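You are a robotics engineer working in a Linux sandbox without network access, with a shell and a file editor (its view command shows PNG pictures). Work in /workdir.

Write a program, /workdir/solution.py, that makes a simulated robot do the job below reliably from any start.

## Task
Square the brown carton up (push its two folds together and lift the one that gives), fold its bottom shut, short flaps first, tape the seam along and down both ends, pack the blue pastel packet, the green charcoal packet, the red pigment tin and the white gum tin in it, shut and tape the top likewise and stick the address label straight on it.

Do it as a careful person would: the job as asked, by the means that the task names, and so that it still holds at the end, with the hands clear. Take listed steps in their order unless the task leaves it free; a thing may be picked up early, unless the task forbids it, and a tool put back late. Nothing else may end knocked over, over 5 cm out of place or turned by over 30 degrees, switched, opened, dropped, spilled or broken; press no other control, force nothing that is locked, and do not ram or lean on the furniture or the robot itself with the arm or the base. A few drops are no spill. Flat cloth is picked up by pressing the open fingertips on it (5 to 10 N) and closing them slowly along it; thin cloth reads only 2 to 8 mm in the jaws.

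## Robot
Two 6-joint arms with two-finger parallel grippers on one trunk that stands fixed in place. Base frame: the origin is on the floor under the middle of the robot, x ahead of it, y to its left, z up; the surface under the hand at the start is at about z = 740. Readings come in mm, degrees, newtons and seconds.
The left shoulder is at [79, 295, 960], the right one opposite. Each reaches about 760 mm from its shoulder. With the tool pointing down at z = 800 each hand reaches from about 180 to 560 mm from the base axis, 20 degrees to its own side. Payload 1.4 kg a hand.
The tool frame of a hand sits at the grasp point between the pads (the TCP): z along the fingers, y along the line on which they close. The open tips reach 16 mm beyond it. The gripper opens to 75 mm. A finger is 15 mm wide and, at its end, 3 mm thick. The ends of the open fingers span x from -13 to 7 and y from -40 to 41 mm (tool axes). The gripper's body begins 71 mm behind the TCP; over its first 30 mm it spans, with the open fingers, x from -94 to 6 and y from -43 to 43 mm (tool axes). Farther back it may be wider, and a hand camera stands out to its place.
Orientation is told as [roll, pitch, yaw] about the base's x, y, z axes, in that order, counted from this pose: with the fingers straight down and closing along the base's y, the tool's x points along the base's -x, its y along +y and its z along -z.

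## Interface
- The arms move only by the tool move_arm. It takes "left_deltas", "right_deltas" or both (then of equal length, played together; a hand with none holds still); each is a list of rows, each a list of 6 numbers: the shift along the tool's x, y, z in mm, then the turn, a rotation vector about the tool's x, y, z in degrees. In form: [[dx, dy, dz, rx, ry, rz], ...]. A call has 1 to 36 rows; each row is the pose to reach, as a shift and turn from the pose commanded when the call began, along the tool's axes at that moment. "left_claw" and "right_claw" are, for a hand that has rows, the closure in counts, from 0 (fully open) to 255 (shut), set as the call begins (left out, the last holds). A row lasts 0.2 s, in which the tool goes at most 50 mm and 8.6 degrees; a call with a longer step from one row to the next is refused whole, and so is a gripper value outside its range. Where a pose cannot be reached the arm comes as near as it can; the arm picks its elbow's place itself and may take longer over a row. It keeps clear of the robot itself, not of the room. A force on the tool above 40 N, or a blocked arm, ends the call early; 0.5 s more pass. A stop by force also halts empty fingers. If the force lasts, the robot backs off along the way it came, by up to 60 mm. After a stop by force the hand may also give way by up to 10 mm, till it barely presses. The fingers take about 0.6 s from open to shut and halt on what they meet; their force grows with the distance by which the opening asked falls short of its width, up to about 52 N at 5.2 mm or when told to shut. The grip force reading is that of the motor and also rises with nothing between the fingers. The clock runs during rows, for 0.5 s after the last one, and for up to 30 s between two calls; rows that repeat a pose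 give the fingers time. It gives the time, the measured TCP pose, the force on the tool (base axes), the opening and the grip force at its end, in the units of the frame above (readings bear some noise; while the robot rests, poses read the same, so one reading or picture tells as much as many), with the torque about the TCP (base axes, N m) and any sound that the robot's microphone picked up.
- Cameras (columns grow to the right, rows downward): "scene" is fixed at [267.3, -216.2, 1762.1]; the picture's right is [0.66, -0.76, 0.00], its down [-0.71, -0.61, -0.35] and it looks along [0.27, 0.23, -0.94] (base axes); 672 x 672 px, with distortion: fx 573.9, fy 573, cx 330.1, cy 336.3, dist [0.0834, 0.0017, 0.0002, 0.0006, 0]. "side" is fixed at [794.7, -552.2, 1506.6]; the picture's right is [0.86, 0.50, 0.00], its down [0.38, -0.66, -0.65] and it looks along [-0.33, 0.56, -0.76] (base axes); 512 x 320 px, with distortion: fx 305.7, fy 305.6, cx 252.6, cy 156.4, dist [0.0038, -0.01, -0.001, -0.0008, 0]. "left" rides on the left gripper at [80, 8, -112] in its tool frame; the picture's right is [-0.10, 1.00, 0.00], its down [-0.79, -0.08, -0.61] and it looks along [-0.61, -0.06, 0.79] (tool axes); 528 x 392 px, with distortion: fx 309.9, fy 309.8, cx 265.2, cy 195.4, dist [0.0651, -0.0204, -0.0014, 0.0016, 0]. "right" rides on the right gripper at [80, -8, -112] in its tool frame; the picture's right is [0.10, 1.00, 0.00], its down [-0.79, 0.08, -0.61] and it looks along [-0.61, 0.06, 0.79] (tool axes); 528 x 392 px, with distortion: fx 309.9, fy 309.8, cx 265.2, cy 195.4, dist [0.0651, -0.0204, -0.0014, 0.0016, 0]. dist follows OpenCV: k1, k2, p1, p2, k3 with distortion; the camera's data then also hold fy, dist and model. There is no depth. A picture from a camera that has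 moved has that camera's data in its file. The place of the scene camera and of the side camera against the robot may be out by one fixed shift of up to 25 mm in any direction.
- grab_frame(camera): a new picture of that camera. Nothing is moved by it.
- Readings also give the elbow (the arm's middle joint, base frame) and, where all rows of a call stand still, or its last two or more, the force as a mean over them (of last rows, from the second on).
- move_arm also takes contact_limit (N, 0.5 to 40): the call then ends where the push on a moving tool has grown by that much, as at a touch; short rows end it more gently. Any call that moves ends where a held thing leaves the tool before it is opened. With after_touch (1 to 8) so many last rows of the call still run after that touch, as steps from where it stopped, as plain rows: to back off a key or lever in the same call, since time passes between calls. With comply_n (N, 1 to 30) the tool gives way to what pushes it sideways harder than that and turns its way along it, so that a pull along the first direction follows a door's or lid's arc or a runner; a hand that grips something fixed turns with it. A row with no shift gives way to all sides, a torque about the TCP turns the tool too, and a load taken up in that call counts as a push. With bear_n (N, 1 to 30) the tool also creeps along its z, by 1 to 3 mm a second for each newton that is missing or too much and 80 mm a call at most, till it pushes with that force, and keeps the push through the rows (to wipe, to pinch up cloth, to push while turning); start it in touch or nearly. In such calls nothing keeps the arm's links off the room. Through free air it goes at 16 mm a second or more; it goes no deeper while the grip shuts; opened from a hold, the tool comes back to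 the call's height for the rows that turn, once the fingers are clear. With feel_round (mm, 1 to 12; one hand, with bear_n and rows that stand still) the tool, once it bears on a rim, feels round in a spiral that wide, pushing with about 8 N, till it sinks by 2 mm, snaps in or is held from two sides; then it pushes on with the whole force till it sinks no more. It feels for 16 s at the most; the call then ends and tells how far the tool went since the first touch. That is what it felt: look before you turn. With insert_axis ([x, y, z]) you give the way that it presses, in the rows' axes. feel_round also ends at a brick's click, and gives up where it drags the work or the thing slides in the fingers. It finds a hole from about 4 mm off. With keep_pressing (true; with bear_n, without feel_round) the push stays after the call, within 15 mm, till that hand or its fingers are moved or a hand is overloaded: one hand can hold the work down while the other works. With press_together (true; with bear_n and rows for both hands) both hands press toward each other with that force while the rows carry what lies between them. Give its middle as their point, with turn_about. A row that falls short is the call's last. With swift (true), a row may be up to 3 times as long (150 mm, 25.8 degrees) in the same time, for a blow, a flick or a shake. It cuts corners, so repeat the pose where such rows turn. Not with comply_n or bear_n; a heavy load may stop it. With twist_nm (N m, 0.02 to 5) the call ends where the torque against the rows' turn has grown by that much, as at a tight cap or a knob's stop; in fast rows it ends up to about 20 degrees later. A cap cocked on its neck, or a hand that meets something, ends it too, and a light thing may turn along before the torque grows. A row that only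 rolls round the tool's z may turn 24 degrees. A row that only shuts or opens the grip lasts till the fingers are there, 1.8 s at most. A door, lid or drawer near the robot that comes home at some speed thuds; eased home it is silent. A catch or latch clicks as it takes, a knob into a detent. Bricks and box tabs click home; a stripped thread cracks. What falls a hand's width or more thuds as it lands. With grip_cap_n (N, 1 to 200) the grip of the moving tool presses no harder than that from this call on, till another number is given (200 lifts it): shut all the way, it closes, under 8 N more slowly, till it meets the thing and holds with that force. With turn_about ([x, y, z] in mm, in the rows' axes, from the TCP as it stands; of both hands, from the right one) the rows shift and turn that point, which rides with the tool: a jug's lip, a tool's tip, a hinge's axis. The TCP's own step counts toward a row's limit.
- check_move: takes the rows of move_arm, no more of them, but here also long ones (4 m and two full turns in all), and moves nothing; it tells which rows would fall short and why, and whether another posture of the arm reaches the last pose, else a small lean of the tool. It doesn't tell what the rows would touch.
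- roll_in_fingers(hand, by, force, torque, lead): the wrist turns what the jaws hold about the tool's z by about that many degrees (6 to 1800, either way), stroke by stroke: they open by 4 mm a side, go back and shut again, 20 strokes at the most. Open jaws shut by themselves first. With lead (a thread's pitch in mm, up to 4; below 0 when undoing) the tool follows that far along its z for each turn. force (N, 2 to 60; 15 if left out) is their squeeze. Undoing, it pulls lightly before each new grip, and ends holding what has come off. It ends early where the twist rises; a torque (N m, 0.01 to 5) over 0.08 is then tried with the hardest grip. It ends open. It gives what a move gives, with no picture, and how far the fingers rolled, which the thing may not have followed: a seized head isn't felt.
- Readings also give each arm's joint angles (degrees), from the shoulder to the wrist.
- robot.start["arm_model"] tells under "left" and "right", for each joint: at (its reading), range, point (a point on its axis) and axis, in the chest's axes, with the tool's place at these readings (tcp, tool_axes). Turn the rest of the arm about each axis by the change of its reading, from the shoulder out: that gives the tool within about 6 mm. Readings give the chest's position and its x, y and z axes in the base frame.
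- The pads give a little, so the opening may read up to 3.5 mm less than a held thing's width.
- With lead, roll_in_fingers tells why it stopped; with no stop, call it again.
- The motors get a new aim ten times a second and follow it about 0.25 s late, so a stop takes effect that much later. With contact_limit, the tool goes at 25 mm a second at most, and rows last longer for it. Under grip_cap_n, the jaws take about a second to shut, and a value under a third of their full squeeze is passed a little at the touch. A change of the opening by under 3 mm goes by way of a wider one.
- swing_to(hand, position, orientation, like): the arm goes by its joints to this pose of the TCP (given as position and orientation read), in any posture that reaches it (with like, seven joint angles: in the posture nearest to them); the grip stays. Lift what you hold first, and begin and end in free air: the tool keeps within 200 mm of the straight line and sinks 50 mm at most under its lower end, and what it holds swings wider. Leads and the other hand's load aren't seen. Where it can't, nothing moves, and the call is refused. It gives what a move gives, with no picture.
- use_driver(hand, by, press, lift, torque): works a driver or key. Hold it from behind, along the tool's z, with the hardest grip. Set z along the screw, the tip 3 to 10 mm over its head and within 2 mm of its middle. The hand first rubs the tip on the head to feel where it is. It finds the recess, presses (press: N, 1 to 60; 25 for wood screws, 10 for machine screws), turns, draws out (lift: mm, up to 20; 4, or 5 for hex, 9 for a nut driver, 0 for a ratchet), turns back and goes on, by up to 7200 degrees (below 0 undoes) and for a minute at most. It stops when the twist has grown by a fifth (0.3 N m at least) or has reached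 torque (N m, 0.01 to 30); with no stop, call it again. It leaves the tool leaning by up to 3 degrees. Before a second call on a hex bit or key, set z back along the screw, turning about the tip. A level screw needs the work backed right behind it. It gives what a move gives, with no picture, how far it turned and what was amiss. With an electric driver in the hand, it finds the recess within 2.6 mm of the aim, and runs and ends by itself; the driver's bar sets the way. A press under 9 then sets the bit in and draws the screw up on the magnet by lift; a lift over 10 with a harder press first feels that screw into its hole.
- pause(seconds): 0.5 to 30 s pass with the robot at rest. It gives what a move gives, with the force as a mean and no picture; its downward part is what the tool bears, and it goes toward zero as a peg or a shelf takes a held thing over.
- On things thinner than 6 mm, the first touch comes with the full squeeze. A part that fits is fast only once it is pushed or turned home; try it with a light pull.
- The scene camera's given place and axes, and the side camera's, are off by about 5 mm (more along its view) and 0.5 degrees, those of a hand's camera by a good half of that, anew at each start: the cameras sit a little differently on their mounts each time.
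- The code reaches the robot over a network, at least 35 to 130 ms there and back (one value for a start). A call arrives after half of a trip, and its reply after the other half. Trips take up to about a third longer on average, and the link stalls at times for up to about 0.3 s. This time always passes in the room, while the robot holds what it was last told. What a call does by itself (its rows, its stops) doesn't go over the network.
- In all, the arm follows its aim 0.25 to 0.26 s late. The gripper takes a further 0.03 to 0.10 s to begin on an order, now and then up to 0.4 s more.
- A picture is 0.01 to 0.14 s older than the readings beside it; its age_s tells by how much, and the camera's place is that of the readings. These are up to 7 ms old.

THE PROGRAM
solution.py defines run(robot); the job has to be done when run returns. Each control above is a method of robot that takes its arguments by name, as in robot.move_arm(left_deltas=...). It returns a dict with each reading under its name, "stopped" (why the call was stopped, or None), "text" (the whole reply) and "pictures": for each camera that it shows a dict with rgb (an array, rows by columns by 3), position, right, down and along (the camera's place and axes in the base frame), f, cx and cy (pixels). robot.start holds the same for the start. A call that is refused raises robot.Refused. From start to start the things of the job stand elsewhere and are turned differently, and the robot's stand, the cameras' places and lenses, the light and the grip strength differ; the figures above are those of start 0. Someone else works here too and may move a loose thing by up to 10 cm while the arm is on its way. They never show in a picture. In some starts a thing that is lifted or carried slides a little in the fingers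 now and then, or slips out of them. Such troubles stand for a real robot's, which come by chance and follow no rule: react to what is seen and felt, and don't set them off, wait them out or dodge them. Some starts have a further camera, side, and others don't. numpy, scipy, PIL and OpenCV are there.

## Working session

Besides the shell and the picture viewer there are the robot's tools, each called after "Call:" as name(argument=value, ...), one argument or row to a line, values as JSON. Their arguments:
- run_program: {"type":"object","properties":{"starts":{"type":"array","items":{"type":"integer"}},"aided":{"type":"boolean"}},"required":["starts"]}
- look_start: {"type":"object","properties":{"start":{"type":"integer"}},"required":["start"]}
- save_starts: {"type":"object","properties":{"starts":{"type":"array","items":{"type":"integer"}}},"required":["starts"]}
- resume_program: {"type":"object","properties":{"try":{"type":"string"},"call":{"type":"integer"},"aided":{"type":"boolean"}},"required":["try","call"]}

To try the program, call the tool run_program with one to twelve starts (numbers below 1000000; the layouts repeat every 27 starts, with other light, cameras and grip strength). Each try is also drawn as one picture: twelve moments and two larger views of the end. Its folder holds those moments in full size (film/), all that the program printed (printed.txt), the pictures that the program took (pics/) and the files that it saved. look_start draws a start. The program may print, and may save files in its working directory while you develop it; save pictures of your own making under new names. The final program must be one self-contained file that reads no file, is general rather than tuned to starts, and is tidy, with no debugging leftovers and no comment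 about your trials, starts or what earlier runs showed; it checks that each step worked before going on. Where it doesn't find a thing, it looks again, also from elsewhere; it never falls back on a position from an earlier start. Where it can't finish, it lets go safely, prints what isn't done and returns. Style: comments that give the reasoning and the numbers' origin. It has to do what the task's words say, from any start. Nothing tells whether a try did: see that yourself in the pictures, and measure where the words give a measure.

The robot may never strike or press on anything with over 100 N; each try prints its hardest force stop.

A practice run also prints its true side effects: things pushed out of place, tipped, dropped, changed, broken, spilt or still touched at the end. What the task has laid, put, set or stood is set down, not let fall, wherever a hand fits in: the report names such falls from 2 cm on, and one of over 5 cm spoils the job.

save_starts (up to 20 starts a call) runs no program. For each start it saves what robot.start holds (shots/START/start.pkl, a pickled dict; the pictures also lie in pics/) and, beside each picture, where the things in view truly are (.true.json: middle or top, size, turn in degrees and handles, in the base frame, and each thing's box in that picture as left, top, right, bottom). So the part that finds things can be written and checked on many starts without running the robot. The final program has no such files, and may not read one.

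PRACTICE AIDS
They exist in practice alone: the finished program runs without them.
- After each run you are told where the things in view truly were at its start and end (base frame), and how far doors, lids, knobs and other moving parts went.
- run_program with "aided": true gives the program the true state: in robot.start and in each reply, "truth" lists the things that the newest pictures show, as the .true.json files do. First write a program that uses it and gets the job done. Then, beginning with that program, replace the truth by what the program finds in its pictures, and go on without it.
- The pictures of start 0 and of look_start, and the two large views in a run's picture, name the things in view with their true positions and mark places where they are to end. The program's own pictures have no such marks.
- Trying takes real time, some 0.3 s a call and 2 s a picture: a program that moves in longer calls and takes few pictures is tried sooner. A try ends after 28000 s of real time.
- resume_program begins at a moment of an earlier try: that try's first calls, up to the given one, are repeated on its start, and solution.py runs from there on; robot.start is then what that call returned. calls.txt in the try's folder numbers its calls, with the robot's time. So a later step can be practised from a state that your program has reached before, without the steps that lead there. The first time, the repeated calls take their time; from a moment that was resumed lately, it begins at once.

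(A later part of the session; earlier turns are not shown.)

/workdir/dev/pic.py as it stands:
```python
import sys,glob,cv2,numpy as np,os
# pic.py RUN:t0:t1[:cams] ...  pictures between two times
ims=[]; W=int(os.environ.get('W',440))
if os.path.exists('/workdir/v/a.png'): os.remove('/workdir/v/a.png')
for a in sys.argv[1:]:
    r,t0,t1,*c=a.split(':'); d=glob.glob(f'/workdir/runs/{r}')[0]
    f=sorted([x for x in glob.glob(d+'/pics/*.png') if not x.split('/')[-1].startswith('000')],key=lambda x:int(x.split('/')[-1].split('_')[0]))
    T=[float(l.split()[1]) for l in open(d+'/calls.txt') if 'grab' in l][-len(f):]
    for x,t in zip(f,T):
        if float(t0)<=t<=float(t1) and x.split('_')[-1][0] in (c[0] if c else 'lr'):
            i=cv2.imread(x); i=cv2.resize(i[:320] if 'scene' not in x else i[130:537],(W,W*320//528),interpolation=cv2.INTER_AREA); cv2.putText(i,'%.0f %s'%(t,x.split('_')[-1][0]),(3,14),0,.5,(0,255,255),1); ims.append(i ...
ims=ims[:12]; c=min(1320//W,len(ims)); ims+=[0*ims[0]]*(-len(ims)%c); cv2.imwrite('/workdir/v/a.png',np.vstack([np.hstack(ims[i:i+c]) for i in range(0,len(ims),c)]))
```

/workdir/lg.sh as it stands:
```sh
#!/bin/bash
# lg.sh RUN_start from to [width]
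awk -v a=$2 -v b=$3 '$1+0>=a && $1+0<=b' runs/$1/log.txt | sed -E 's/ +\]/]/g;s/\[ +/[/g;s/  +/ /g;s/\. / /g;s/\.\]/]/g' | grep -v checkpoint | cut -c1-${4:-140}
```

```bash
cd /workdir; cat src/70_goods.py; cat src/90_packing.py; cat src/95_run.py
```

```text
# ---------------------------------------------------------------- sliding things over the table

# Of cardboard or tin on the table, as the hands feel it.
TABLE_FRICTION = 0.4


def drag_ways(scene, name, tips, target):
    """For each hand, the places and orientations of its fingertips as they slide a thing to the target pose."""
    thing, ways = scene.things[name], {}
    poses = list(zip(*poses_between(thing.pose, target, 3)))
    for hand, tip in tips.items():
        places = [carried(pose, tip)[0] for pose in poses]
        rooms = [scene.parts(name) + thing.build(pose, thing.shape) for pose in poses]
        if len(tips) == 2:
            for room, place, pose in zip(rooms, places, poses):
                far = carried(pose, tips[other(hand)])[0]
                room.append(fence((place + far) / 2, far - place))
        ways[hand] = list(zip(places, steer(scene.body.arms[hand], places, map(Room, rooms), [cone(-Z, 70)] * 3)))
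    return ways


def drag(scene, name, tips, target, press):
    """Slide a thing to the target pose by shut fingertips that press on it at tips (its own axes)."""
    body, ways = scene.body, drag_ways(scene, name, tips, target)
    above = {hand: Goal(way[0][0] + 45 * Z, way[0][1]) for hand, way in ways.items()}
    body.travel({**dict.fromkeys(HANDS, ASIDE), **above}, scene.room(), dict.fromkeys(tips, 75))
    before = scene.things[name].pose
    if not scene.confirm(name, *tips):
        raise GiveUp(f"the {name} was no longer in its place")
    shift = scene.things[name].place - before[0]
    body.move({hand: Goal(way[0][0] + shift + 15 * Z) for hand, way in ways.items()}, dict.fromkeys(tips, 0), rows=5)
    body.settle(*tips)
    body.move({hand: [Goal(way[0][0] + shift + 3 * Z), Goal(way[0][0] + shift, None, -press * Z)]
               for hand, way in ways.items()}, rows=3)
    pushes = {hand: TABLE_FRICTION * (press + 0.7) * unit(way[-1][0] - way[0][0] + 1e-6) - press * Z
              for hand, way in ways.items()}
    body.move({hand: [Goal(way[0][0] + shift, None, pushes[hand]), *[Goal(*key, pushes[hand]) for key in way[1:]],
                      Goal(*way[-1], -press * Z)] for hand, way in ways.items()}, step=8, rows=3)
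    # The lean of the soft arms is taken back before they lift, or they would flick the thing on.
    ends = {hand: body.pose(hand)[0] for hand in tips}
    body.move({hand: [Goal(ends[hand], None, -press * Z), Goal(ends[hand] + 4 * Z), Goal(ends[hand] + 50 * Z)]
               for hand in tips}, rows=2)
    moved = np.mean([ends[hand] - way[-1][0] for hand, way in ways.items()], 0) * vec(1, 1, 0)
    scene.things[name] = Thing(scene.things[name].build, (target[0] + moved, target[1]), scene.things[name].shape)
    for hand in tips:
        body.grip(hand, 75)
    scene.confirm(name, *tips)


# ---------------------------------------------------------------- handling the goods

# Firm enough for things of about 1 N, and a good deal less than the jaws' full squeeze on a cardboard packet.
GOODS_GRIP = 22


def extent(name):
    """Length, width and height of one of the goods."""
    return 2 * resting(GOODS[name]).parts()[0].shape.half


def foot(name):
    """Points round the foot of one of the goods, in its own axes."""
    ring = rz(np.arange(0, 360, 22.5))[:, :, 0]
    return (ring if "tin" in name else ring / np.abs(ring).max(1)[:, None]) * extent(name) / 2


def grasps(name):
    """Poses of the fingertips on one of the goods (own axes), and the hand's lean in each."""
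    yaw, lean = grid(np.arange(0, 360, 5 if "tin" in name else 180), np.arange(-60, 61, 3))
    axes, (c, s), height = rz(yaw) @ about(1, lean) @ DOWN, cs(np.abs(lean)), extent(name)[2]
    # The ends of the pads are to lie on the sides, over the middle, with the tips 5 mm clear of the table.
    # At a great lean the camera comes down to the table, and the grasp has to be higher.
    level = np.max([0 * s + height - 26, 5 + 7 * s, np.minimum(82 * s - 136 * c + 38, height - 6)], 0)
    return (9 * axes[:, :, 2] * vec(1, 1, 0) + np.outer(level, Z), axes), np.abs(lean)


def jaws_for(name):
    return min(75, extent(name)[1] + 24)


def grasp_merits(scene, hand, name, pose=None):
    poses, lean = grasps(name)
    places, axes = chained(pose or scene.things[name].pose, poses)
    scores = [ease(scene.body.arms[hand], places + up * Z, axes, scene.room(name), jaws_for(name)) for up in (0, 55)]
    # The jaws are to close level, also on a tin that lies on its side.
    return np.min(scores, 0) - (lean / 45) ** 2 - (axes[:, 2, 1] / 0.1) ** 2


def check_room(scene, hand, name, goal):
    """Another of the goods may have been moved or knocked to where a finger is to come down."""
    arm, view = scene.body.arms[hand], scene.picture(hand)
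    neighbours = [near for near in GOODS if near in scene.things and near != name]
    for near in neighbours:
        found = scene.search(near, [view])
        # At the rim of one picture, a place is good to no more than 12 mm.
        if found and found.share > 0.62 and norm(found.place - scene.things[near].place) > 12:
            scene.things[near] = found
    room = Room([part for near in neighbours for part in scene.things[near].parts()])
    if room.gaps(*arm.balls(arm.joints(*goal)[0])).min() < -1:
        raise GiveUp(f"there is no room for the fingers beside the {name}")


def take(scene, hand, name, suits=0):
    """Pick one of the goods up with the best grasp that suits what follows.  Gives the grasp."""
    body, poses = scene.body, grasps(name)[0]
    k = best_of(grasp_merits(scene, hand, name) + suits, f"take the {name}")
    grasp = poses[0][k], poses[1][k]
    place, axes = chained(scene.things[name].pose, grasp)
    body.travel({other(hand): ASIDE, hand: Goal(place + 55 * Z, axes)}, scene.room(), {hand: jaws_for(name)})
    place, axes = scene.hover(name, hand, grasp, 55)
    check_room(scene, hand, name, (place, axes))
    body.move({hand: Goal(place + 38 * Z, axes)}, rows=2)
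    body.settle(hand)
    scene.in_hand[hand] = Held(name, scene.things.pop(name), grasp, extent(name)[1])
    for height in (16, 0):
        body.move({hand: Goal(place + height * Z)}, step=9)
        if body.pose(hand)[0][2] > place[2] + height + 12:
            raise GiveUp(f"the fingers met something on their way down to the {name}")
    body.grip(hand, 0, rows=5, grip_cap_n=GOODS_GRIP)
    outline = np.vstack([foot(name), foot(name) + extent(name)[2] * Z])
    body.arms[hand].held = np.c_[carried(inverse(grasp), outline) + TIP, np.ones(len(outline))]
    body.move({hand: Goal(place + 16 * Z)}, step=8)
    scene.check_hold(hand)
    return grasp


def let_down(scene, hand, pose):
    """Lower what the hand holds to the pose and let it go."""
    body, held = scene.body, scene.in_hand[hand]
    place, axes = chained(pose, held.grasp)
    body.move({hand: Goal(place + 12 * Z, axes)}, step=15)
    body.settle(hand)
    body.move({hand: Goal(place - Z, axes, -Z)}, step=5)
    scene.check_hold(hand)
    body.grip(hand, held.width + 12)
    body.arms[hand].empty()
    scene.things[scene.in_hand.pop(hand).name] = Thing(held.thing.build, pose)


def set_down(scene, hand, pose):
    let_down(scene, hand, pose)
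    scene.body.move({hand: Goal(scene.body.aim(hand).place + 45 * Z)}, step=12)


def parking_merit(scene, name, pose):
    """Above 0 where one of the goods is out of the carton's way and the left hand can take it from straight above."""
    points = carried(pose, foot(name))
    from_things = free_plan([corners_of(part) for part in scene.parts(name, "carton")])(points).min(-1)
    from_zones = free_plan(carton_zones(scene), scene.edges)(points).min(-1)
    reach = norm((pose[0] - shoulder("left"))[..., :2])
    # The upright hand has to get down beside the open carton.  That can wait till the first goods are out of the way.
    hand = carried(pose, foot(name) * (52 / extent(name)[0] * 2 if "tin" in name else vec(210, 96, 0) / extent(name)))
    beside = free_plan([carried(scene.packing_spot, FOOTPRINT)])(hand).min(-1).clip(min=0 if scene.turned_over else 21)
    return np.min([(from_things - 16) / 20, (from_zones - 18) / 20, (beside - 20) / 20, (470 - reach) / 30, (reach - 250) / 30], 0)


def shift_good(scene, hand, name):
    """Carry one of the goods to a parking place or, with the right hand, to where the left one can take over."""
    body, arm = scene.body, scene.body.arms[hand]
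    grasp = take(scene, hand, name)
    poses = on_table(*grid(np.arange(220, 640, 10.0), np.arange(-50, 520, 10.0), np.arange(0, 360, 15.0)))
    if hand == "left":
        # Filling the table from its left edge leaves the most room for the others.
        spare, liking = parking_merit(scene, name, poses), poses[0][:, 1] / 400
    else:
        gap = free_plan([corners_of(part) for part in scene.parts(name)], scene.edges)
        spare = (gap(carried(poses, foot(name))).min(-1) - 10) / 20
        liking = -norm((poses[0] - shoulder("left"))[:, :2]).clip(min=470) / 60
    places, axes = chained(poses, grasp)
    q, margin = arm.joints(places, axes)
    merit = np.where((spare > 0) & (margin > 2), 2 * spare.clip(max=1) + liking, -np.inf)
    merit -= np.abs(q - body.q(hand)).max(1) / 150
    best = np.argsort(-merit)[:1500]
    held, arm.held = arm.held, NOTHING
    scores = merit[best] + np.min([ease(arm, places[best] + up * Z, axes[best], scene.room(name), jaws_for(name))
                                   for up in (0, 45)], 0)
    arm.held = held
    k = best[best_of(scores, f"put the {name} aside")]
    body.carry_low(hand, Goal(places[k], axes[k]), scene.room(name))
    set_down(scene, hand, (poses[0][k], poses[1][k]))


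def draw_near(scene, name):
    """Slide one of the goods by the shortest clear line to where a hand can grasp it."""
    thing = scene.things[name]
    gap = free_plan([corners_of(part) for part in scene.parts(name)], scene.edges)
    now = gap(carried(thing.pose, foot(name))).min()
    for length, hand, bend in zip(*grid(np.arange(30, 200, 20), HANDS, [0, 25, -25, 50, -50, 80, -80])):
        way = rz(heading(shoulder(hand) - thing.place) + bend)[:, 0]
        target, short = (thing.place + length * way, thing.axes), (thing.place + (length - 15) * way, thing.axes)
        if (gap(carried(poses_between(thing.pose, target, 12), foot(name))).min() > min(now - 3, 12)
                and min(grasp_merits(scene, hand, name, pose).max() for pose in (target, short)) > -2.5):
            # Pressed well behind its middle, a tin is further from tipping forward.
            tips = {hand: (extent(name)[2] * Z - 10 * way @ thing.axes)[None]}
            try:
                drag_ways(scene, name, tips, target)
            except GiveUp:
                continue
            return drag(scene, name, tips, target, 4.5)
    raise GiveUp(f"the {name} is out of reach")


def park(scene, name):
    """See that one of the goods lies ready for packing, out of the carton's way."""
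    for _ in range(4):
        if upright(scene.things[name]) and parking_merit(scene, name, scene.things[name].pose) > -0.25:
            return
        # What the right hand takes has to be picked up once more, so the left one may strain a little further.
        merits = [grasp_merits(scene, hand, name).max() - 1.0 * (hand == "right") for hand in HANDS]
        if np.isfinite(merits).any():
            shift_good(scene, HANDS[np.argmax(merits)], name)
        else:
            draw_near(scene, name)
    raise GiveUp(f"the {name} could not be put aside")


# ---------------------------------------------------------------- packing

def turn_over(scene):
    """Stand the carton on its taped bottom at the packing spot, in two quarter turns."""
    while scene.things["carton"].axes[2, 2] > -0.5:
        slide_to(scene, scene.packing_spot, 40)
        carry_carton(scene, quarter_turn(scene.things["carton"], scene.packing_spot), 10)
        # Should it have toppled on, it lies on its next face, about that face's width further ahead.
        turned = scene.things["carton"]
        ahead = turned.place + 140 * scene.packing_spot[1][:, 1], scene.packing_spot[1]
        scene.carton_doubts.append(Thing(turned.build, quarter_turn(turned, ahead)[-1], turned.shape))
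        see_carton(scene, 10, 0, 0)
    carton = scene.things["carton"]
    spot = on_table(*carton.place[:2], heading(carton.axes[:, 0]))
    scene.things["carton"] = standing(spot, 180 - carton.shape[CORNER], (90, 90), (0, 0))
    scene.turned_over = True


# How far across the carton each of the goods goes, and on what.  The gripper is 86 mm wide and 200 mm long, so it
# only gets down near the middle; the ends have to stay empty anyway, for the short flaps to be creased.
PACKING = {"blue packet": (33, None), "green packet": (-31, None),
           "red tin": (33, "blue packet"), "white tin": (-31, "green packet")}


def packed_pose(scene, name, grasp):
    """The pose of one of the goods in the carton, as the upright hand puts it there."""
    across, under = PACKING[name]
    place = vec(4, across, BOARD - HEIGHT / 2)
    if under:
        place[1:] = np.clip(scene.packed[under][1], across - 5, across + 5), place[2] + extent(under)[2]
    axes = DOWN @ grasp[1].T
    return chained(scene.things["carton"].pose, (place - (foot(name) @ axes.T)[:, 2].min() * Z, axes))


def way_in(arm, place, axes):
    """Goals from over the flaps down to a pose in the carton.  High up, the hand has to lean in order to reach."""
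    top, way = TABLE + HEIGHT + FLAP + 55, []
    leans = turn(np.cross(place - shoulder(arm.hand), Z), np.arange(0, 36, 1.5)) @ axes
    for level in np.linspace(top, place[2] + 45, 4):
        margins = arm.joints(vec(*place[:2], level), leans)[1]
        way.append(Goal(vec(*place[:2], level), leans[np.argmax(np.minimum(margins, 3))]))
    return way


def pack(scene, name):
    """Put one of the goods down in the open carton."""
    body, arm, lean = scene.body, scene.body.arms["left"], grasps(name)[1]
    if name in scene.packed:
        return
    slide_to(scene, scene.packing_spot, 25 if scene.packed else 15)
    park(scene, name)
    grasp = take(scene, "left", name, np.where(lean < 10, -(lean / 5) ** 2, -np.inf))
    body.move({"left": Goal(body.aim("left").place + 35 * Z)})
    body.travel({"left": way_in(arm, *chained(packed_pose(scene, name, grasp), grasp))[0]}, scene.room())
    scene.check_hold("left")
    see_carton(scene, 4, 0, 3, ("left",), from_here=True)
    pose = packed_pose(scene, name, grasp)
    way = way_in(arm, *chained(pose, grasp))
    body.travel({"left": way[0]}, scene.room())
    body.move({"left": way[1]}, step=15)
    body.settle("left")
    body.move({"left": way[2:]}, step=15)
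    held = scene.in_hand["left"]
    let_down(scene, "left", pose)
    # It counts as lost until it has been seen in its place.
    thing, scene.lost["left"] = scene.things.pop(name), (held, pose[0])
    body.move({"left": way[-1]}, step=12)
    body.move({"left": way[-2::-1]}, step=20)
    found = scene.eyes.fit(thing, [scene.picture("left")], np.r_[5, 5, 4, 0, 0, 4 * ("packet" in name)], least=0.25)
    if not found.share:
        raise GiveUp(f"the {name} does not show in the carton")
    scene.packed[name] = carried(inverse(scene.things["carton"].pose), found.place)[0]
    del scene.lost["left"]


# ---------------------------------------------------------------- the job

TRIES = 5


def draw_back(scene):
    """End all pushes and raise the hands off the work; turning the shoulders up is possible from any posture."""
    body = scene.body
    with suppress(GiveUp):
        body.move({hand: Goal(*body.pose(hand)) for hand in HANDS}, rows=2)
    for hand in HANDS:
        if hand not in scene.in_hand:
            body.grip(hand, body.opening(hand) + 15)
    body.play({hand: (between(body.q(hand), body.q(hand) - vec(0, 16, -4, 0, 0, 0), 8).clip(*RANGE.T), np.zeros((8, 3)))
               for hand in HANDS})


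def recover(scene):
    """After a mishap: put back what the hands still hold, and find what they have lost or may have moved."""
    for hand in [hand for hand in scene.in_hand if not scene.holds(hand)]:
        scene.lost[hand] = scene.in_hand.pop(hand), scene.body.pose(hand)[0]
        scene.body.arms[hand].empty()
    draw_back(scene)
    for hand, held in list(scene.in_hand.items()):
        if held.name == "gun":
            put_gun_back(scene)
        elif held.name in GOODS:
            place, axes = chained(held.thing.pose, held.grasp)
            scene.body.travel({hand: Goal(place + 55 * Z, axes)}, scene.room())
            set_down(scene, hand, held.thing.pose)
    if scene.carton_doubts:
        find_carton(scene)
    for hand, (held, place) in list(scene.lost.items()):
        areas = [(hand, patch(*spot[:2], 250, 250)) for spot in (place, held.thing.place, place)]
        scene.body.grip(hand, 75)
        try:
            scene.hunt(held.name, [], areas + WHOLE_TABLE, fallen=True)
        except GiveUp:
            # What was lost over the open carton and is nowhere on the table has fallen into it.
            within = carried(inverse(scene.things["carton"].pose), place)[0]
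            if not (held.name in GOODS and scene.turned_over and norm(within[:2]) < LENGTH / 2):
                raise
            scene.packed[held.name] = within
        del scene.lost[hand]


def attempt(scene, step, *details):
    """Do a step, and again after a mishap."""
    for count in range(TRIES):
        try:
            if count:
                recover(scene)
            return step(scene, *details)
        except (GiveUp, scene.body.robot.Refused) as mishap:
            if count == TRIES - 1:
                raise GiveUp(mishap) from None
            print(f"{mishap}; trying again")


def find_everything(scene):
    scene.things.clear()
    survey(scene)
    choose_places(scene)


def clear_the_table(scene):
    for name in sorted(GOODS, key=lambda name: norm(scene.things[name].place - shoulder("left"))):
        attempt(scene, park, name)


def square_up(scene):
    if scene.things["carton"].shape[CORNER] < 10:
        lay_out(scene)
    if scene.things["carton"].shape[CORNER] < 82:
        press_open(scene, 142)
        if see_carton(scene, 15, 8, 0).shape[CORNER] < 82:
            raise GiveUp("the carton sprang back")


def stand_carton(scene):
    if scene.things["carton"].build is lying_carton_parts:
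        stand_up(scene)
        if see_carton(scene, 15).build is lying_carton_parts:
            raise GiveUp("the carton did not stay standing")


def fold_flaps(scene, creasing, least):
    crease(scene, creasing)
    if see_carton(scene).shape[TOP][list(creasing.flaps.values())].min() < least:
        raise GiveUp("a flap sprang back")


def fold_short_flaps(scene):
    within = 100 if scene.turned_over else 45
    slide_to(scene, scene.folding_spot, within)
    if scene.things["carton"].shape[TOP][::2].max() > -5:
        spread_long_flaps(scene)
        slide_to(scene, scene.folding_spot, within + 10)
    fold_flaps(scene, SHORT, 70)


def fold_long_flaps(scene):
    slide_to(scene, scene.taping_spots[scene.turned_over], 20)
    fold_flaps(scene, LONG, 35)


def tape_shut(scene):
    slide_to(scene, scene.taping_spots[scene.turned_over], 35)
    tape_seam(scene)
    flaps = see_carton(scene, flaps=4).shape[TOP]
    if flaps[::2].min() < 70 or not all(tape_shows(scene, hand) for hand in HANDS):
        raise GiveUp("the tape does not show all along the seam and down both ends")
    scene.things["carton"].shape[TOP] = 90


def return_gun(scene):
    shift_gun(scene, tuple(part[None] for part in scene.gun_home), 0)


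JOB = [("find the things", find_everything), ("clear the table", clear_the_table), ("square the carton up", square_up),
       ("stand the carton up", stand_carton), ("fold the short bottom flaps", fold_short_flaps),
       ("fold the long bottom flaps", fold_long_flaps), ("tape the bottom", tape_shut), ("turn the carton over", turn_over),
       *[(f"pack the {name}", pack, name) for name in GOODS], ("fold the short top flaps", fold_short_flaps),
       ("fold the long top flaps", fold_long_flaps), ("tape the top", tape_shut), ("put the gun back", return_gun),
       ("lay the label on", lay_label), ("press the label on", press_label)]


def run(robot):
    scene = Scene(robot)
    for count, (_, step, *details) in enumerate(JOB):
        try:
            attempt(scene, step, *details)
        except GiveUp as mishap:
            print(f"Gave up, as {mishap}.  Not done: " + ", ".join(entry[0] for entry in JOB[count:]) + ".")
            with suppress(GiveUp, robot.Refused):
                recover(scene)
            return
    with suppress(GiveUp, robot.Refused):
        scene.step_aside(*HANDS)
```

```bash
cd /workdir; ls runs/081_start55; tail -30 runs/081_start55/printed.txt | cut -c1-250; ./lg.sh 081_start55 1005 1070 200; cat dev/t27.py
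```

```text
calls.txt
ck_00_61.60.bin
ck_01_185.30.bin
ck_02_243.40.bin
ck_03_273.70.bin
ck_04_335.50.bin
ck_05_398.80.bin
ck_06_564.30.bin
ck_07_660.10.bin
ck_08_700.70.bin
ck_09_739.00.bin
ck_10_776.70.bin
ck_11_814.60.bin
ck_12_902.90.bin
ck_13_968.20.bin
film
film.png
log.txt
moves.txt
pics
printed.txt
solution.py
views.bin
the tape broke on the way; trying again
the tape broke on the way; trying again
the tape broke on the way; trying again
the tape broke on the way; trying again
FAILED at 1665.6 <run_path>.GiveUp: the tape broke on the way
1013.2 R 592,-157,795 e 5,-1,-2 F 1,1,1 L 421,0,842 e -6,5,-6 F 2,-2,-17 | c 487,-67,792 hd -43 up 0,100,0 bbf=90 btf=90.5 fbf=90 ftf=89.7 lbf=89.7 ltf=99.3 lw=87.7
1014.6 heard rip
1014.6 R 587,-150,796 e 4,2,0 F -3,5,0 L 421,-1,842 e -5,4,-6 F 4,-3,-17 | c 487,-67,792 hd -43 up 0,100,0 bbf=90 btf=90.5 fbf=90 ftf=89.7 lbf=89.7 ltf=99.3 lw=87.7
1016.4 heard rip
1016.4 R 586,-151,832 e 4,1,-4 F -2,4,-2 L 421,-1,842 e -5,4,-6 F 4,-3,-17 | c 487,-67,792 hd -43 up 0,100,0 bbf=90 btf=90.5 fbf=90 ftf=89.7 lbf=89.7 ltf=99.3 lw=87.7
1018.0 R 563,-133,860 e 0,1,-3 F 0,0,-2 L 420,1,841 e -6,5,-7 F 2,-2,-17 | c 487,-67,792 hd -43 up 0,100,0 bbf=90 btf=90.5 fbf=90 ftf=89.7 lbf=89.7 ltf=99.3 lw=87.7
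1019.4 heard rip
1019.4 R 555,-129,856 e 2,-5,-4 F 2,2,-8 L 422,1,842 e -4,5,-6 F 2,-2,-14 | c 487,-67,792 hd -43 up 0,100,0 bbf=90 btf=90.5 fbf=90 ftf=90.3 lbf=89.7 ltf=99.3 lw=87.7
1023.0 heard rip, rip, rip
1023.0 R 471,-50,855 e 1,-4,-5 F 3,3,-9 L 422,0,842 e -5,5,-6 F 2,-2,-14 | c 487,-67,792 hd -43 up 0,100,0 bbf=90 btf=90.5 fbf=90 ftf=90.3 lbf=89.7 ltf=99.3 lw=87.7
1026.8 fit 1 share 0.69 [483.9 -56.7 794] -43.5 moved [-0.8 2.8 0] [92.3 90 90 90 90 90 99 90 99.5]
1026.8 fit 1 share 0.47 [484.5 -56.7 794] -43.5 moved [-0.2 2.8 0] [92.3 90 90 90 90 47.6 99 50.6 99.5]
1026.8 fit 1 share 0.69 [483.9 -56.7 794] -43.5 moved [-0.8 2.8 0] [92.3 90 90 90 90 90 99 90 99.5]
1037.4 allowed True [18 44 89 7 35 -10]
1039.2 heard rip
1039.2 R 437,-17,858 e -3,-1,-2 F -2,-2,-3 | c 487,-67,792 hd -43 up 0,100,0 bbf=90 btf=90.5 fbf=90 ftf=90.4 lbf=89.7 ltf=99.3 lw=87.7 rtf=100.8
1040.8 heard rip
1040.8 R 417,8,861 e 0,2,1 F -2,-1,-3 | c 487,-67,792 hd -43 up 0,100,0 bbf=90 btf=90.5 fbf=90 ftf=90.4 lbf=89.7 ltf=99.3 lw=87.7 rtf=100.8
1043.0 heard rip
1043.0 R 392,44,844 e 10,4,21 F -1,0,-1 | c 487,-67,792 hd -43 up 0,100,0 bbf=90 btf=90.5 fbf=90 ftf=90.4 lbf=89.7 ltf=99.3 lw=87.7 rtf=100.8
1044.5 heard rip
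1044.5 R 395,34,826 e 4,2,5 F 6,-2,-1 | c 487,-67,792 hd -43 up 0,100,0 bbf=90 btf=90.5 fbf=90 ftf=90.4 lbf=89.7 ltf=99.3 lw=87.7 rtf=100.8
1045.9 R 394,32,822 e 4,1,4 F 4,-5,0 | c 487,-67,792 hd -43 up 0,100,0 bbf=90 btf=90.5 fbf=90 ftf=90.4 lbf=89.7 ltf=99.3 lw=87.7 rtf=100.8
1047.3 heard rip, snap, rip
1047.3 R 393,31,795 e 3,-1,2 F 4,-5,0 | c 487,-67,792 hd -43 up 0,100,0 bbf=90 btf=90.4 fbf=90 ftf=90.4 lbf=89.7 ltf=99.3 lw=87.7 rtf=100.8
1048.9 heard snap
1048.9 R 395,39,804 e 5,7,11 F 7,1,-7 | c 487,-67,792 hd -43 up 0,100,0 bbf=90 btf=90.4 fbf=90 ftf=90.4 lbf=89.7 ltf=99.3 lw=87.7 rtf=100.8
1050.5 R 367,56,804 e -1,3,0 F -4,-2,5 | c 487,-67,792 hd -43 up 0,100,0 bbf=90 btf=90.4 fbf=90 ftf=90.4 lbf=89.7 ltf=99.3 lw=87.7 rtf=100.8
1062.3 > put_gun
import glob,re,sys
for d in sorted(sum([glob.glob('/workdir/runs/%s_start*'%a) for a in sys.argv[1:]],[])):
    try: M=[l.split() for l in open(d+'/moves.txt')]
    except: continue
    H={}
    for l in open(d+'/log.txt',errors='ignore'):
        if ' heard ' in l: H[l.split()[0]]=''.join(w[0] for w in l.split('heard ')[1].replace(',','').split()).replace('s','S')
    o='';last=-99
    for m in M:
        if m[1].startswith('roll<'):
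            t=float(m[0])
            if t-last>100: o+='\n   %5d'%t
            elif t-last>8: o+=' |'
            last=t; o+=' %-4s'%H.get(m[0],'.')
    print(d.split('/')[-1],o.replace('\n','\n'+' '*8)[9:])
```

View /workdir/runs/081_start55/film.png

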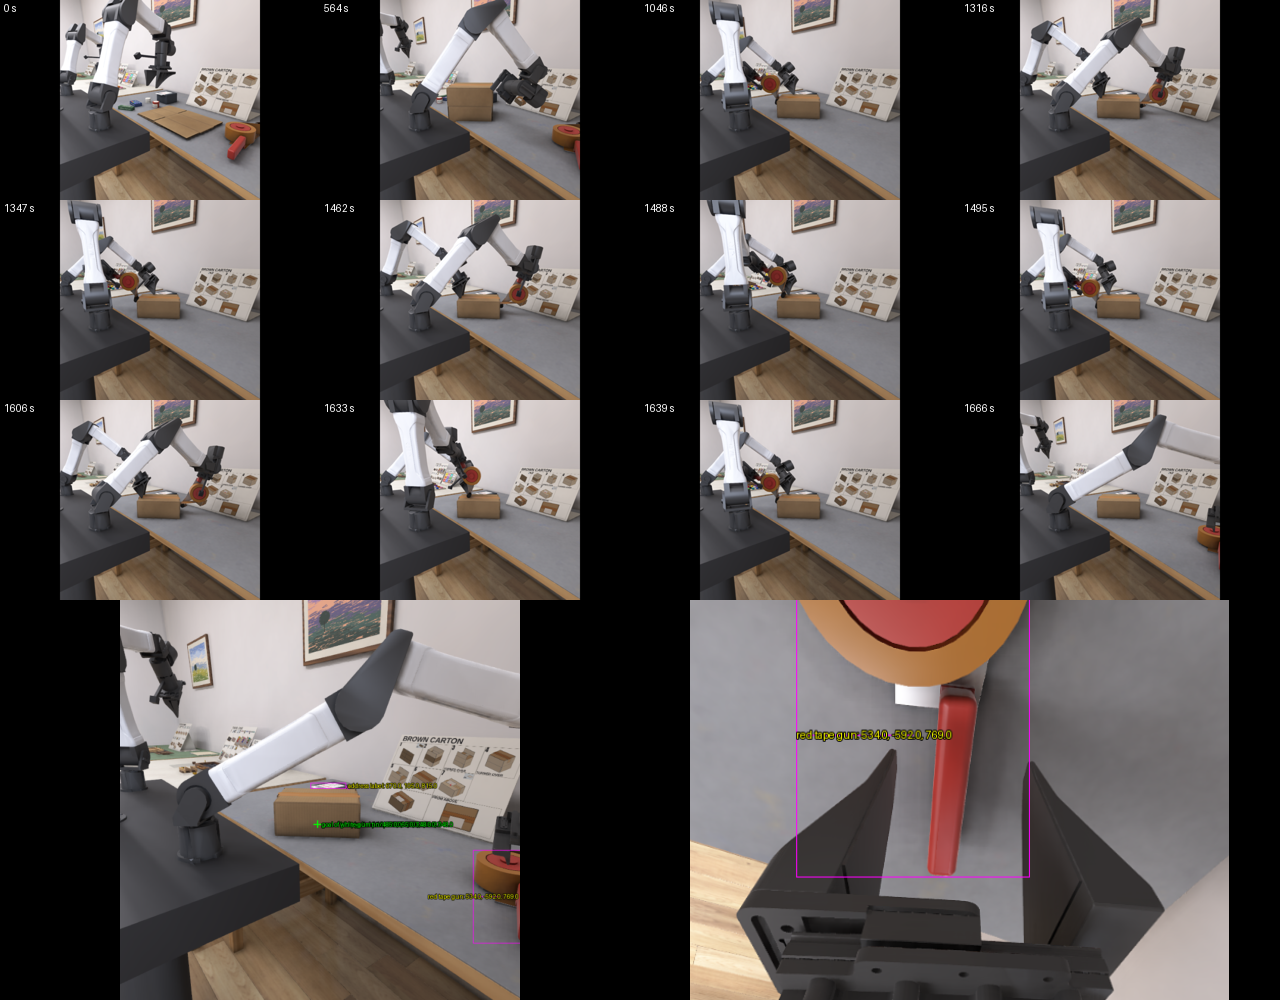

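```bash
cd /workdir; ls runs/081_start55/film | head -20; ls v | head -80; grep -a "heard" runs/081_start55/log.txt | head -3; cat dev/harness.py
```

```text
00_0s.png
01_564s.png
02_1046s.png
03_1316s.png
04_1347s.png
05_1462s.png
06_1488s.png
07_1495s.png
08_1606s.png
09_1633s.png
10_1639s.png
11_1666s.png
a.png
b.png
c.png
p069_start8.png
p071_start27.png
474.6 heard rip
476.5 heard rip
478.1 heard rip
import pickle,io,zlib,base64,sys,time,traceback,types
np.set_printoptions(precision=1,suppress=True,linewidth=170)
_G=globals(); LOG=[]; TRUTH={}; NOW=[0.]; VIEWS=[]
def _names():
    N={id(v):k for k,v in _G.items() if isinstance(v,(type,types.FunctionType))}
    N.update({id(v):('GOODS',k) for k,v in GOODS.items()}); return N
def dumps(o):
    N=_names(); f=io.BytesIO()
    class P(pickle.Pickler):
        def persistent_id(s,x):
            if isinstance(x,Spy): return 'ROBOT'
            if isinstance(x,(type,types.FunctionType)) and id(x) in N and getattr(x,'__module__','')==__name__: return N[id(x)]
    P(f).dump(o); return zlib.compress(f.getvalue(),3)
def loads(b,robot=None):
    class U(pickle.Unpickler):
        def persistent_load(s,k): return robot if k=='ROBOT' else GOODS[k[1]] if isinstance(k,tuple) else _G[k]
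    return U(io.BytesIO(zlib.decompress(b))).load()
def _vget(s):
    d=dict(s.__dict__); d['gain']=(s.image[...,:3].mean((0,1))/s.rgb.mean((0,1))); del d['image']; d['rgb']=cv2.imencode('.jpg',s.rgb[...,::-1],[1,97])[1]; d['free']=cv2.imencode('.png',s.free.astype('u1'))[1]; return d
def _vset(s,d):
    s.__dict__.update(d); s.rgb=cv2.imdecode(d['rgb'],1)[...,::-1]; s.free=cv2.imdecode(d['free'],0)>0; s.image=cv2.GaussianBlur((s.rgb*d['gain']).astype('f4'),(0,0),.8)
    s.image=np.dstack([s.image,table_brightness(s.image,s.free)])
View.__getstate__=_vget; View.__setstate__=_vset
def log(*a):
    with open('log.txt','a') as f: print('%.1f'%NOW[0],*a,file=f)
class Spy:
    def __init__(s,r): s.r=r; s.start=r.start; s.Refused=r.Refused; s.take(r.start)
    def take(s,rep):
        NOW[0]=rep.get('time_s',NOW[0])
        for t in rep.get('truth',[]) or []: TRUTH[t['name']]=dict(t,t=NOW[0])
    def __getattr__(s,n):
        def call(**k):
            rep=getattr(s.r,n)(**k); s.take(rep)
            odd=[x for x in rep if 'out of reach' in x]
            if rep.get('stopped') or odd: log('STOP',rep.get('stopped'),[(x,rep[x]) for x in odd],[np.round(rep.get(h+'_joint angles'))for h in HANDS])
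            if rep.get('heard'): log('heard',rep['heard'])
            return rep
        return call
def checkpoint(scene,stage):
    scene.body.reply={k:v for k,v in scene.body.reply.items() if k!='pictures'}
    open('ck_%s_%.2f.bin'%(stage,NOW[0]),'wb').write(dumps(scene)); log('== checkpoint',stage)
def restore(robot):
    for t,b in sorted(RESUME.items(),key=lambda x:abs(x[0]-robot.start['time_s'])):
        if abs(t-robot.start['time_s'])<2: return loads(base64.b64decode(b),robot)
def run(robot):
    robot=Spy(robot); scene=restore(robot) or Scene(robot)
    try: main(scene)
    except Exception: print('FAILED at',NOW[0],traceback.format_exc().strip().split('\n')[-1]); log(' < '.join('%s:%d'%(f.name,f.lineno) for f in traceback.extract_tb(sys.exc_info()[2])[::-1] if f.name!='g'))
    open('views.bin','wb').write(dumps((VIEWS,TRUTH)))
TN={'blue packet':'blue pastel packet','green packet':'green charcoal packet','red tin':'red pigment tin','white tin':'white gum tin','carton':'brown carton','gun':'red tape gun','label':'address label'}
def traced(name):
    f=_G[name]
    def g(*a,**k):
        log('>',name,*[x for x in a if isinstance(x,(str,int,float))])
        try: return f(*a,**k)
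        except GiveUp as e: log('!',name,e); raise
    g.__name__=name; _G[name]=g
_fit=Eyes.fit
def fit(s,thing,views,*a,**k):
    r=_fit(s,thing,views,*a,**k); log('fit',len(views),'share %.2f'%r.share,r.place,'%.1f'%heading(r.axes[:,0]),'moved',r.place-thing.place,r.shape if len(r.shape) else ''); return r
if 'NOLOG' not in _G: Eyes.fit=fit
def tr(name):
    t=TRUTH.get(TN.get(name,name)); return t and (t['centre'],t.get('yaw'),t.get('tilt'),round(NOW[0]-t['t']))
def ctruth():
    A=[];B=[];DA=[];DB=[]; T={k[13:]:v for k,v in TRUTH.items() if k.startswith('brown carton ') and v['t']>=NOW[0]-.5}
    for s_,(a,w,h,ax) in dict(front=(0,-86.75,50.5,[1,0,0]),back=(0,86.75,50.5,[-1,0,0]),left=(-121.75,0,47,[0,0,-1]),right=(121.75,0,47,[0,0,1])).items():
        for e,sg in(('bottom',-1),('top',1)):
            t=T.get('%s %s flap'%(s_,e))
            if t:
                A.append([a,sg*h,w]);B.append(t['pivot'])
                if w: DA.append(np.array(ax)*sg*100); DB.append(np.array(t['axis'])*100)
    ang={"".join(w[0] for w in k.split()):round(t["now"],1) for k,t in sorted(T.items()) if "now" in t and k!="back wall" and abs(t["now"])>0.8}
    if len(A)<3: return None,None,ang
    A=np.array(A,float);B=np.array(B,float); R=Rotation.align_vectors(np.vstack([B-B.mean(0)]+DB),np.vstack([A-A.mean(0)]+DA))[0].as_matrix()
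    return B.mean(0)-R@A.mean(0),R,ang
def I(a): return ','.join(str(int(round(x))) for x in a)
def pr(body,tag='',hands=HANDS,cam='scene'):
    body.robot.grab_frame(camera=cam); c,R,ang=ctruth(); s=tag
    for h in hands: p=body.pose(h)[0]; s+=' %s %s e %s F %s'%(h[0].upper(),I(p),I(p-body.aim(h).place),I(body.felt(h)))
    if c is not None: s+=' | c %s hd %.0f up %s'%(I(c),heading(R[:,0]),I(100*R[2]))
    log(s,' '.join('%s=%g'%x for x in ang.items()))
WATCH=[0]; _move=Body.move
def move(s,goals,*a,**k):
    _move(s,goals,*a,**k)
    if WATCH[0] and sys._getframe(1).f_code.co_name in WATCH[0]: pr(s,'',list(goals))
Body.move=move
_picture=Scene.picture
def picture(s,hand):
    v=_picture(s,hand)
    if 'NOLOG' not in _G:
        f=sys._getframe(1); names=[]
        while f and len(names)<4: names.append(f.f_code.co_name); f=f.f_back
        VIEWS.append((NOW[0],names,dumps((v,{h:a.errors for h,a in s.body.arms.items()},s.eyes.cov,s.things))))
    return v
Scene.picture=picture
_send=Body.send
def send(s,commands,*a,**k):
    r=_send(s,commands,*a,**k)
    if 'NOLOG' not in _G:
        f=sys._getframe(1); names=[]
        while f and len(names)<2:
            if f.f_code.co_name not in('play','move','g','follow','send'): names.append(f.f_code.co_name)
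            f=f.f_back
        with open('moves.txt','a') as o: print('%.1f'%NOW[0],'<'.join(names),*['%s %s e %s F %s ft %s o %.0f g %.0f lag %.0f q3 %.0f;'%(h[0].upper(),I(s.pose(h)[0]),I(s.pose(h)[0]-s.aim(h).place),I(s.felt(h)),I(s.reply[h+'_ft_force']),s.opening(h),s.reply[h+'_gripper_force'],norm(nominal_chain(h,s.drives[h].sent).place-nominal_chain(h,s.q(h)).place),s.q(h)[2]) for h in commands],file=o)
    return r
Body.send=send
```

```bash
cd /workdir; cat dev/flow.py; cat mk.sh; cat src/85_gun.py; python dev/pic.py 081_start42:1150:1260:l
```

```text
for n in('spread_long_flaps','draw_near','shift_good','drag','press_open','crease','carry_carton','ready_gun','take_gun','put_gun','recover','find_carton','take_label','tape_seam'): traced(n)
WATCH[0]=('roll',)
_ag=Body.agree
def agree(s,h):
    a=s.q(h); _ag(s,h); log('agree',h,s.drives[h].sure,s.q(h)-a,s.q(h)-s.drives[h].aim)
Body.agree=agree
_al=Body.allowed
def allowed(s,h,g):
    r=_al(s,h,g); log('allowed',r,s.q('left').round()); return r
Body.allowed=allowed
def lt():
    t=TRUTH.get('address label'); c,R,_=ctruth()
    if not t or c is None: return None
    U=rz(heading(R[:,0])); return 'label',I((t['centre']-c)@U),'yaw',round(wrap(t['yaw']-heading(R[:,0]),180)),'tilt',t['tilt'],t['foot_top_z'],round(NOW[0]-t['t'])
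def stages(scene,upto=99):
    for k,(name,f,*d) in enumerate(JOB[:upto]):
        if k>=getattr(scene,'done',0):
            attempt(scene,f,*d); scene.done=k+1; checkpoint(scene,'%02d'%k); pr(scene.body,name,[])
    log(lt())
_ts=tape_shows
def tape_shows(s,h):
    r=_ts(s,h); log('tape_shows',h,r); return r
#!/bin/bash
# mk.sh 'main body' [RUN:stage...]
b="$1"; shift; (cat dev/flow.py; printf 'def main(scene):\n    s=scene; %s\n' "$b") > dev/x.py; python build.py dev/x.py "$@"


# ---------------------------------------------------------------- handling the tape gun

# The gun's weight and its centre of gravity, and balls that cover its handle, roll and nose.
GUN_LOAD = 3.9, vec(-130, 48, 0)
GUN_BALLS = vec(*[(x, 33.5, 0, 19) for x in (-280, -250, -220)],
                *[(-107 + 36 * c, 60.5 + 36 * s, z, 20) for c, s in zip(*cs(np.arange(0, 360, 45))) for z in (-8, 8)],
                *[(x, y, z, 15) for x, y in ((0, 0), (-25, 15), (-50, 10)) for z in (-14, 14)])
HANDLE, GUN_JAWS = 21, 62
# Poses of the fingertips on the handle, as near to the roll as they fit.  The wrist can only hold the gun nose down
# with the camera toward the nose; where the gun is kept, it can mostly only take it the other way round.
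TAPING_GRASP = vec(-190, 33.5, -18.5), about(1, -8) @ np.diag([1.0, -1, -1])
SHIFTING_GRASPS = [(vec(-200 - max(0, 22 - lean), 33.5, -18), about(1, -lean) @ DOWN) for lean in range(0, 56, 5)]


def holding_gun(arm, grasp):
    """The arm with the gun in its fingers; from now on its goals are those of the roller."""
    place, axes = inverse(grasp)
    own = place + TIP, axes
    arm.point, arm.opening = own[0], HANDLE
    arm.load = GUN_LOAD[0], carried(own, GUN_LOAD[1])[0]
    arm.held = np.c_[carried(own, GUN_BALLS[:, :3]), GUN_BALLS[:, 3]]
    return arm


def gun_ease(scene, poses, grasp):
    """How well the empty right hand comes down to a grasp of the gun, lying at each of the poses."""
    places, axes = chained(poses, grasp)
    return np.min([ease(scene.body.arms["right"], places + up * Z, axes, scene.room("gun"), GUN_JAWS) for up in (0, 70)], 0)


def take_gun(scene, grasp):
    body = scene.body
    place, axes = chained(scene.things["gun"].pose, grasp)
    body.travel({"right": Goal(place + 70 * Z, axes)}, scene.room(), {"right": GUN_JAWS})
    place, axes = scene.hover("gun", "right", grasp, 70)
    body.move({"right": Goal(place + 45 * Z, axes)}, rows=2)
    body.settle("right")
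    body.move({"right": Goal(place)}, step=9)
    body.grip("right", 0, rows=5, grip_cap_n=200)
    gun = scene.things.pop("gun")
    scene.gun_home, scene.in_hand["right"] = scene.gun_home or gun.pose, Held("gun", gun, grasp, HANDLE)
    holding_gun(body.arms["right"], grasp)
    body.move({"right": Goal(gun.place + 14 * Z)}, step=5)
    scene.check_hold("right")


def put_gun(scene, pose):
    """Lower the gun from just above a pose on the table, and let it go."""
    body, axes = scene.body, pose[1] @ scene.in_hand["right"].grasp[1]
    body.move({"right": Goal(pose[0] + 14 * Z, axes)}, step=12)
    body.settle("right")
    body.move({"right": Goal(pose[0], axes)}, step=5)
    scene.check_hold("right")
    body.arms["right"].empty()
    body.move({"right": body.aim("right")}, rows=3)
    body.grip("right", GUN_JAWS)
    scene.things[scene.in_hand.pop("right").name] = Thing(gun_parts, pose)
    body.move({"right": Goal(body.aim("right").place + 70 * Z)}, step=14)
    scene.confirm("gun", "right")


def put_gun_back(scene):
    """Lay the gun down again where it was taken from."""
    _, gun, grasp, _ = scene.in_hand["right"]
    scene.body.travel({"left": ASIDE, "right": Goal(gun.place + 70 * Z, gun.axes @ grasp[1])}, scene.room())
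    put_gun(scene, gun.pose)


def shift_gun(scene, poses, merit):
    """Move the gun, barely clear of the table, to the best of the poses that one grasp serves."""
    here = scene.things["gun"].pose
    scores = [merit + gun_ease(scene, poses, grasp) + gun_ease(scene, (here[0][None], here[1][None]), grasp)
              for grasp in SHIFTING_GRASPS]
    g, k = best_of(scores, "move the gun")
    grasp, pose = SHIFTING_GRASPS[g], (poses[0][k], poses[1][k])
    take_gun(scene, grasp)
    scene.body.carry_low("right", Goal(pose[0], pose[1] @ grasp[1]), scene.room("gun"))
    put_gun(scene, pose)


def ready_gun(scene):
    """Lay the gun beside the carton's way, turned so that it can be taken for taping."""
    middles, axes = on_table(*grid(np.arange(240, 600, 12.0), np.arange(-660, -300, 12.0), np.arange(0, 100, 6.0)))
    poses = middles - axes @ GUN_LOAD[1] + GUN_HEIGHT * Z, axes
    centres, radii = carried(poses, GUN_BALLS[:, :3]), GUN_BALLS[:, 3]
    from_things = (free_plan([corners_of(part) for part in scene.parts("gun")])(centres) - radii).min(-1)
    from_zones = (free_plan(carton_zones(scene))(centres) - radii).min(-1)
    # The handle may stick out over the table's edge.
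    spare = np.min([(from_things - 20) / 20, (from_zones - 30) / 90, (middles[:, 0] - scene.edges[0] - 60) / 30], 0)
    able = np.flatnonzero(spare > 0)
    merit = 2 * spare[able].clip(max=1) + 2 * gun_ease(scene, (poses[0][able], axes[able]), TAPING_GRASP)
    merit -= norm(poses[0][able] - scene.things["gun"].place) / 400
    best = np.argsort(-merit)[:300]
    shift_gun(scene, (poses[0][able[best]], axes[able[best]]), merit[best])


def fetch_gun(scene):
    """Take the gun in the grasp for taping, and lift it."""
    for _ in range(3):
        place, axes = scene.things["gun"].pose
        if gun_ease(scene, (place[None], axes[None]), TAPING_GRASP)[0] > -0.7:
            take_gun(scene, TAPING_GRASP)
            return scene.body.move({"right": Goal(scene.in_hand["right"].thing.place + 70 * Z)}, step=12)
        ready_gun(scene)
    raise GiveUp("the gun could not be laid ready")


def held_gun_parts(pads, slip):
    """The gun in the taping grasp with the TCP at a pose, after it has slid and turned between the pads."""
    pose = chained(stepped(pads, slip), inverse(chained(TAPING_GRASP, (-TIP, np.eye(3)))))
    return gun_parts(pose, ()) + gun_underside_parts(pose, ())


def true_grasp(scene):
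    """How the gun sits in the fingers, as the left camera shows it: its weight may have turned it between the pads."""
    arm, views = scene.body.arms["right"], []
    pads = arm.chain(scene.body.q("right"))[:2]
    gun = Thing(held_gun_parts, pads, np.zeros(6))
    points = carried(gun.parts()[0].pose, vec((10, 0, 0), (-50, 0, 0), (-107, 110, 0), (-160, 40, 0), (-220, 33, 0)))
    for count in range(5):
        views.append(scene.look("left", points, distances=(260, 400), unlike=views))
        if count:
            found = scene.eyes.fit(gun, views, np.r_[np.zeros(6), 6, 2, 4, 2, 8, 1.5])
            # The fingers hide much of it; the more views there are, the less likely is a chance fit.
            if found.share > 0.53 - 0.03 * count:
                return chained(inverse(found.parts()[0].pose), chained(pads, (TIP, np.eye(3))))
    raise GiveUp("the gun was not seen in the fingers")
```

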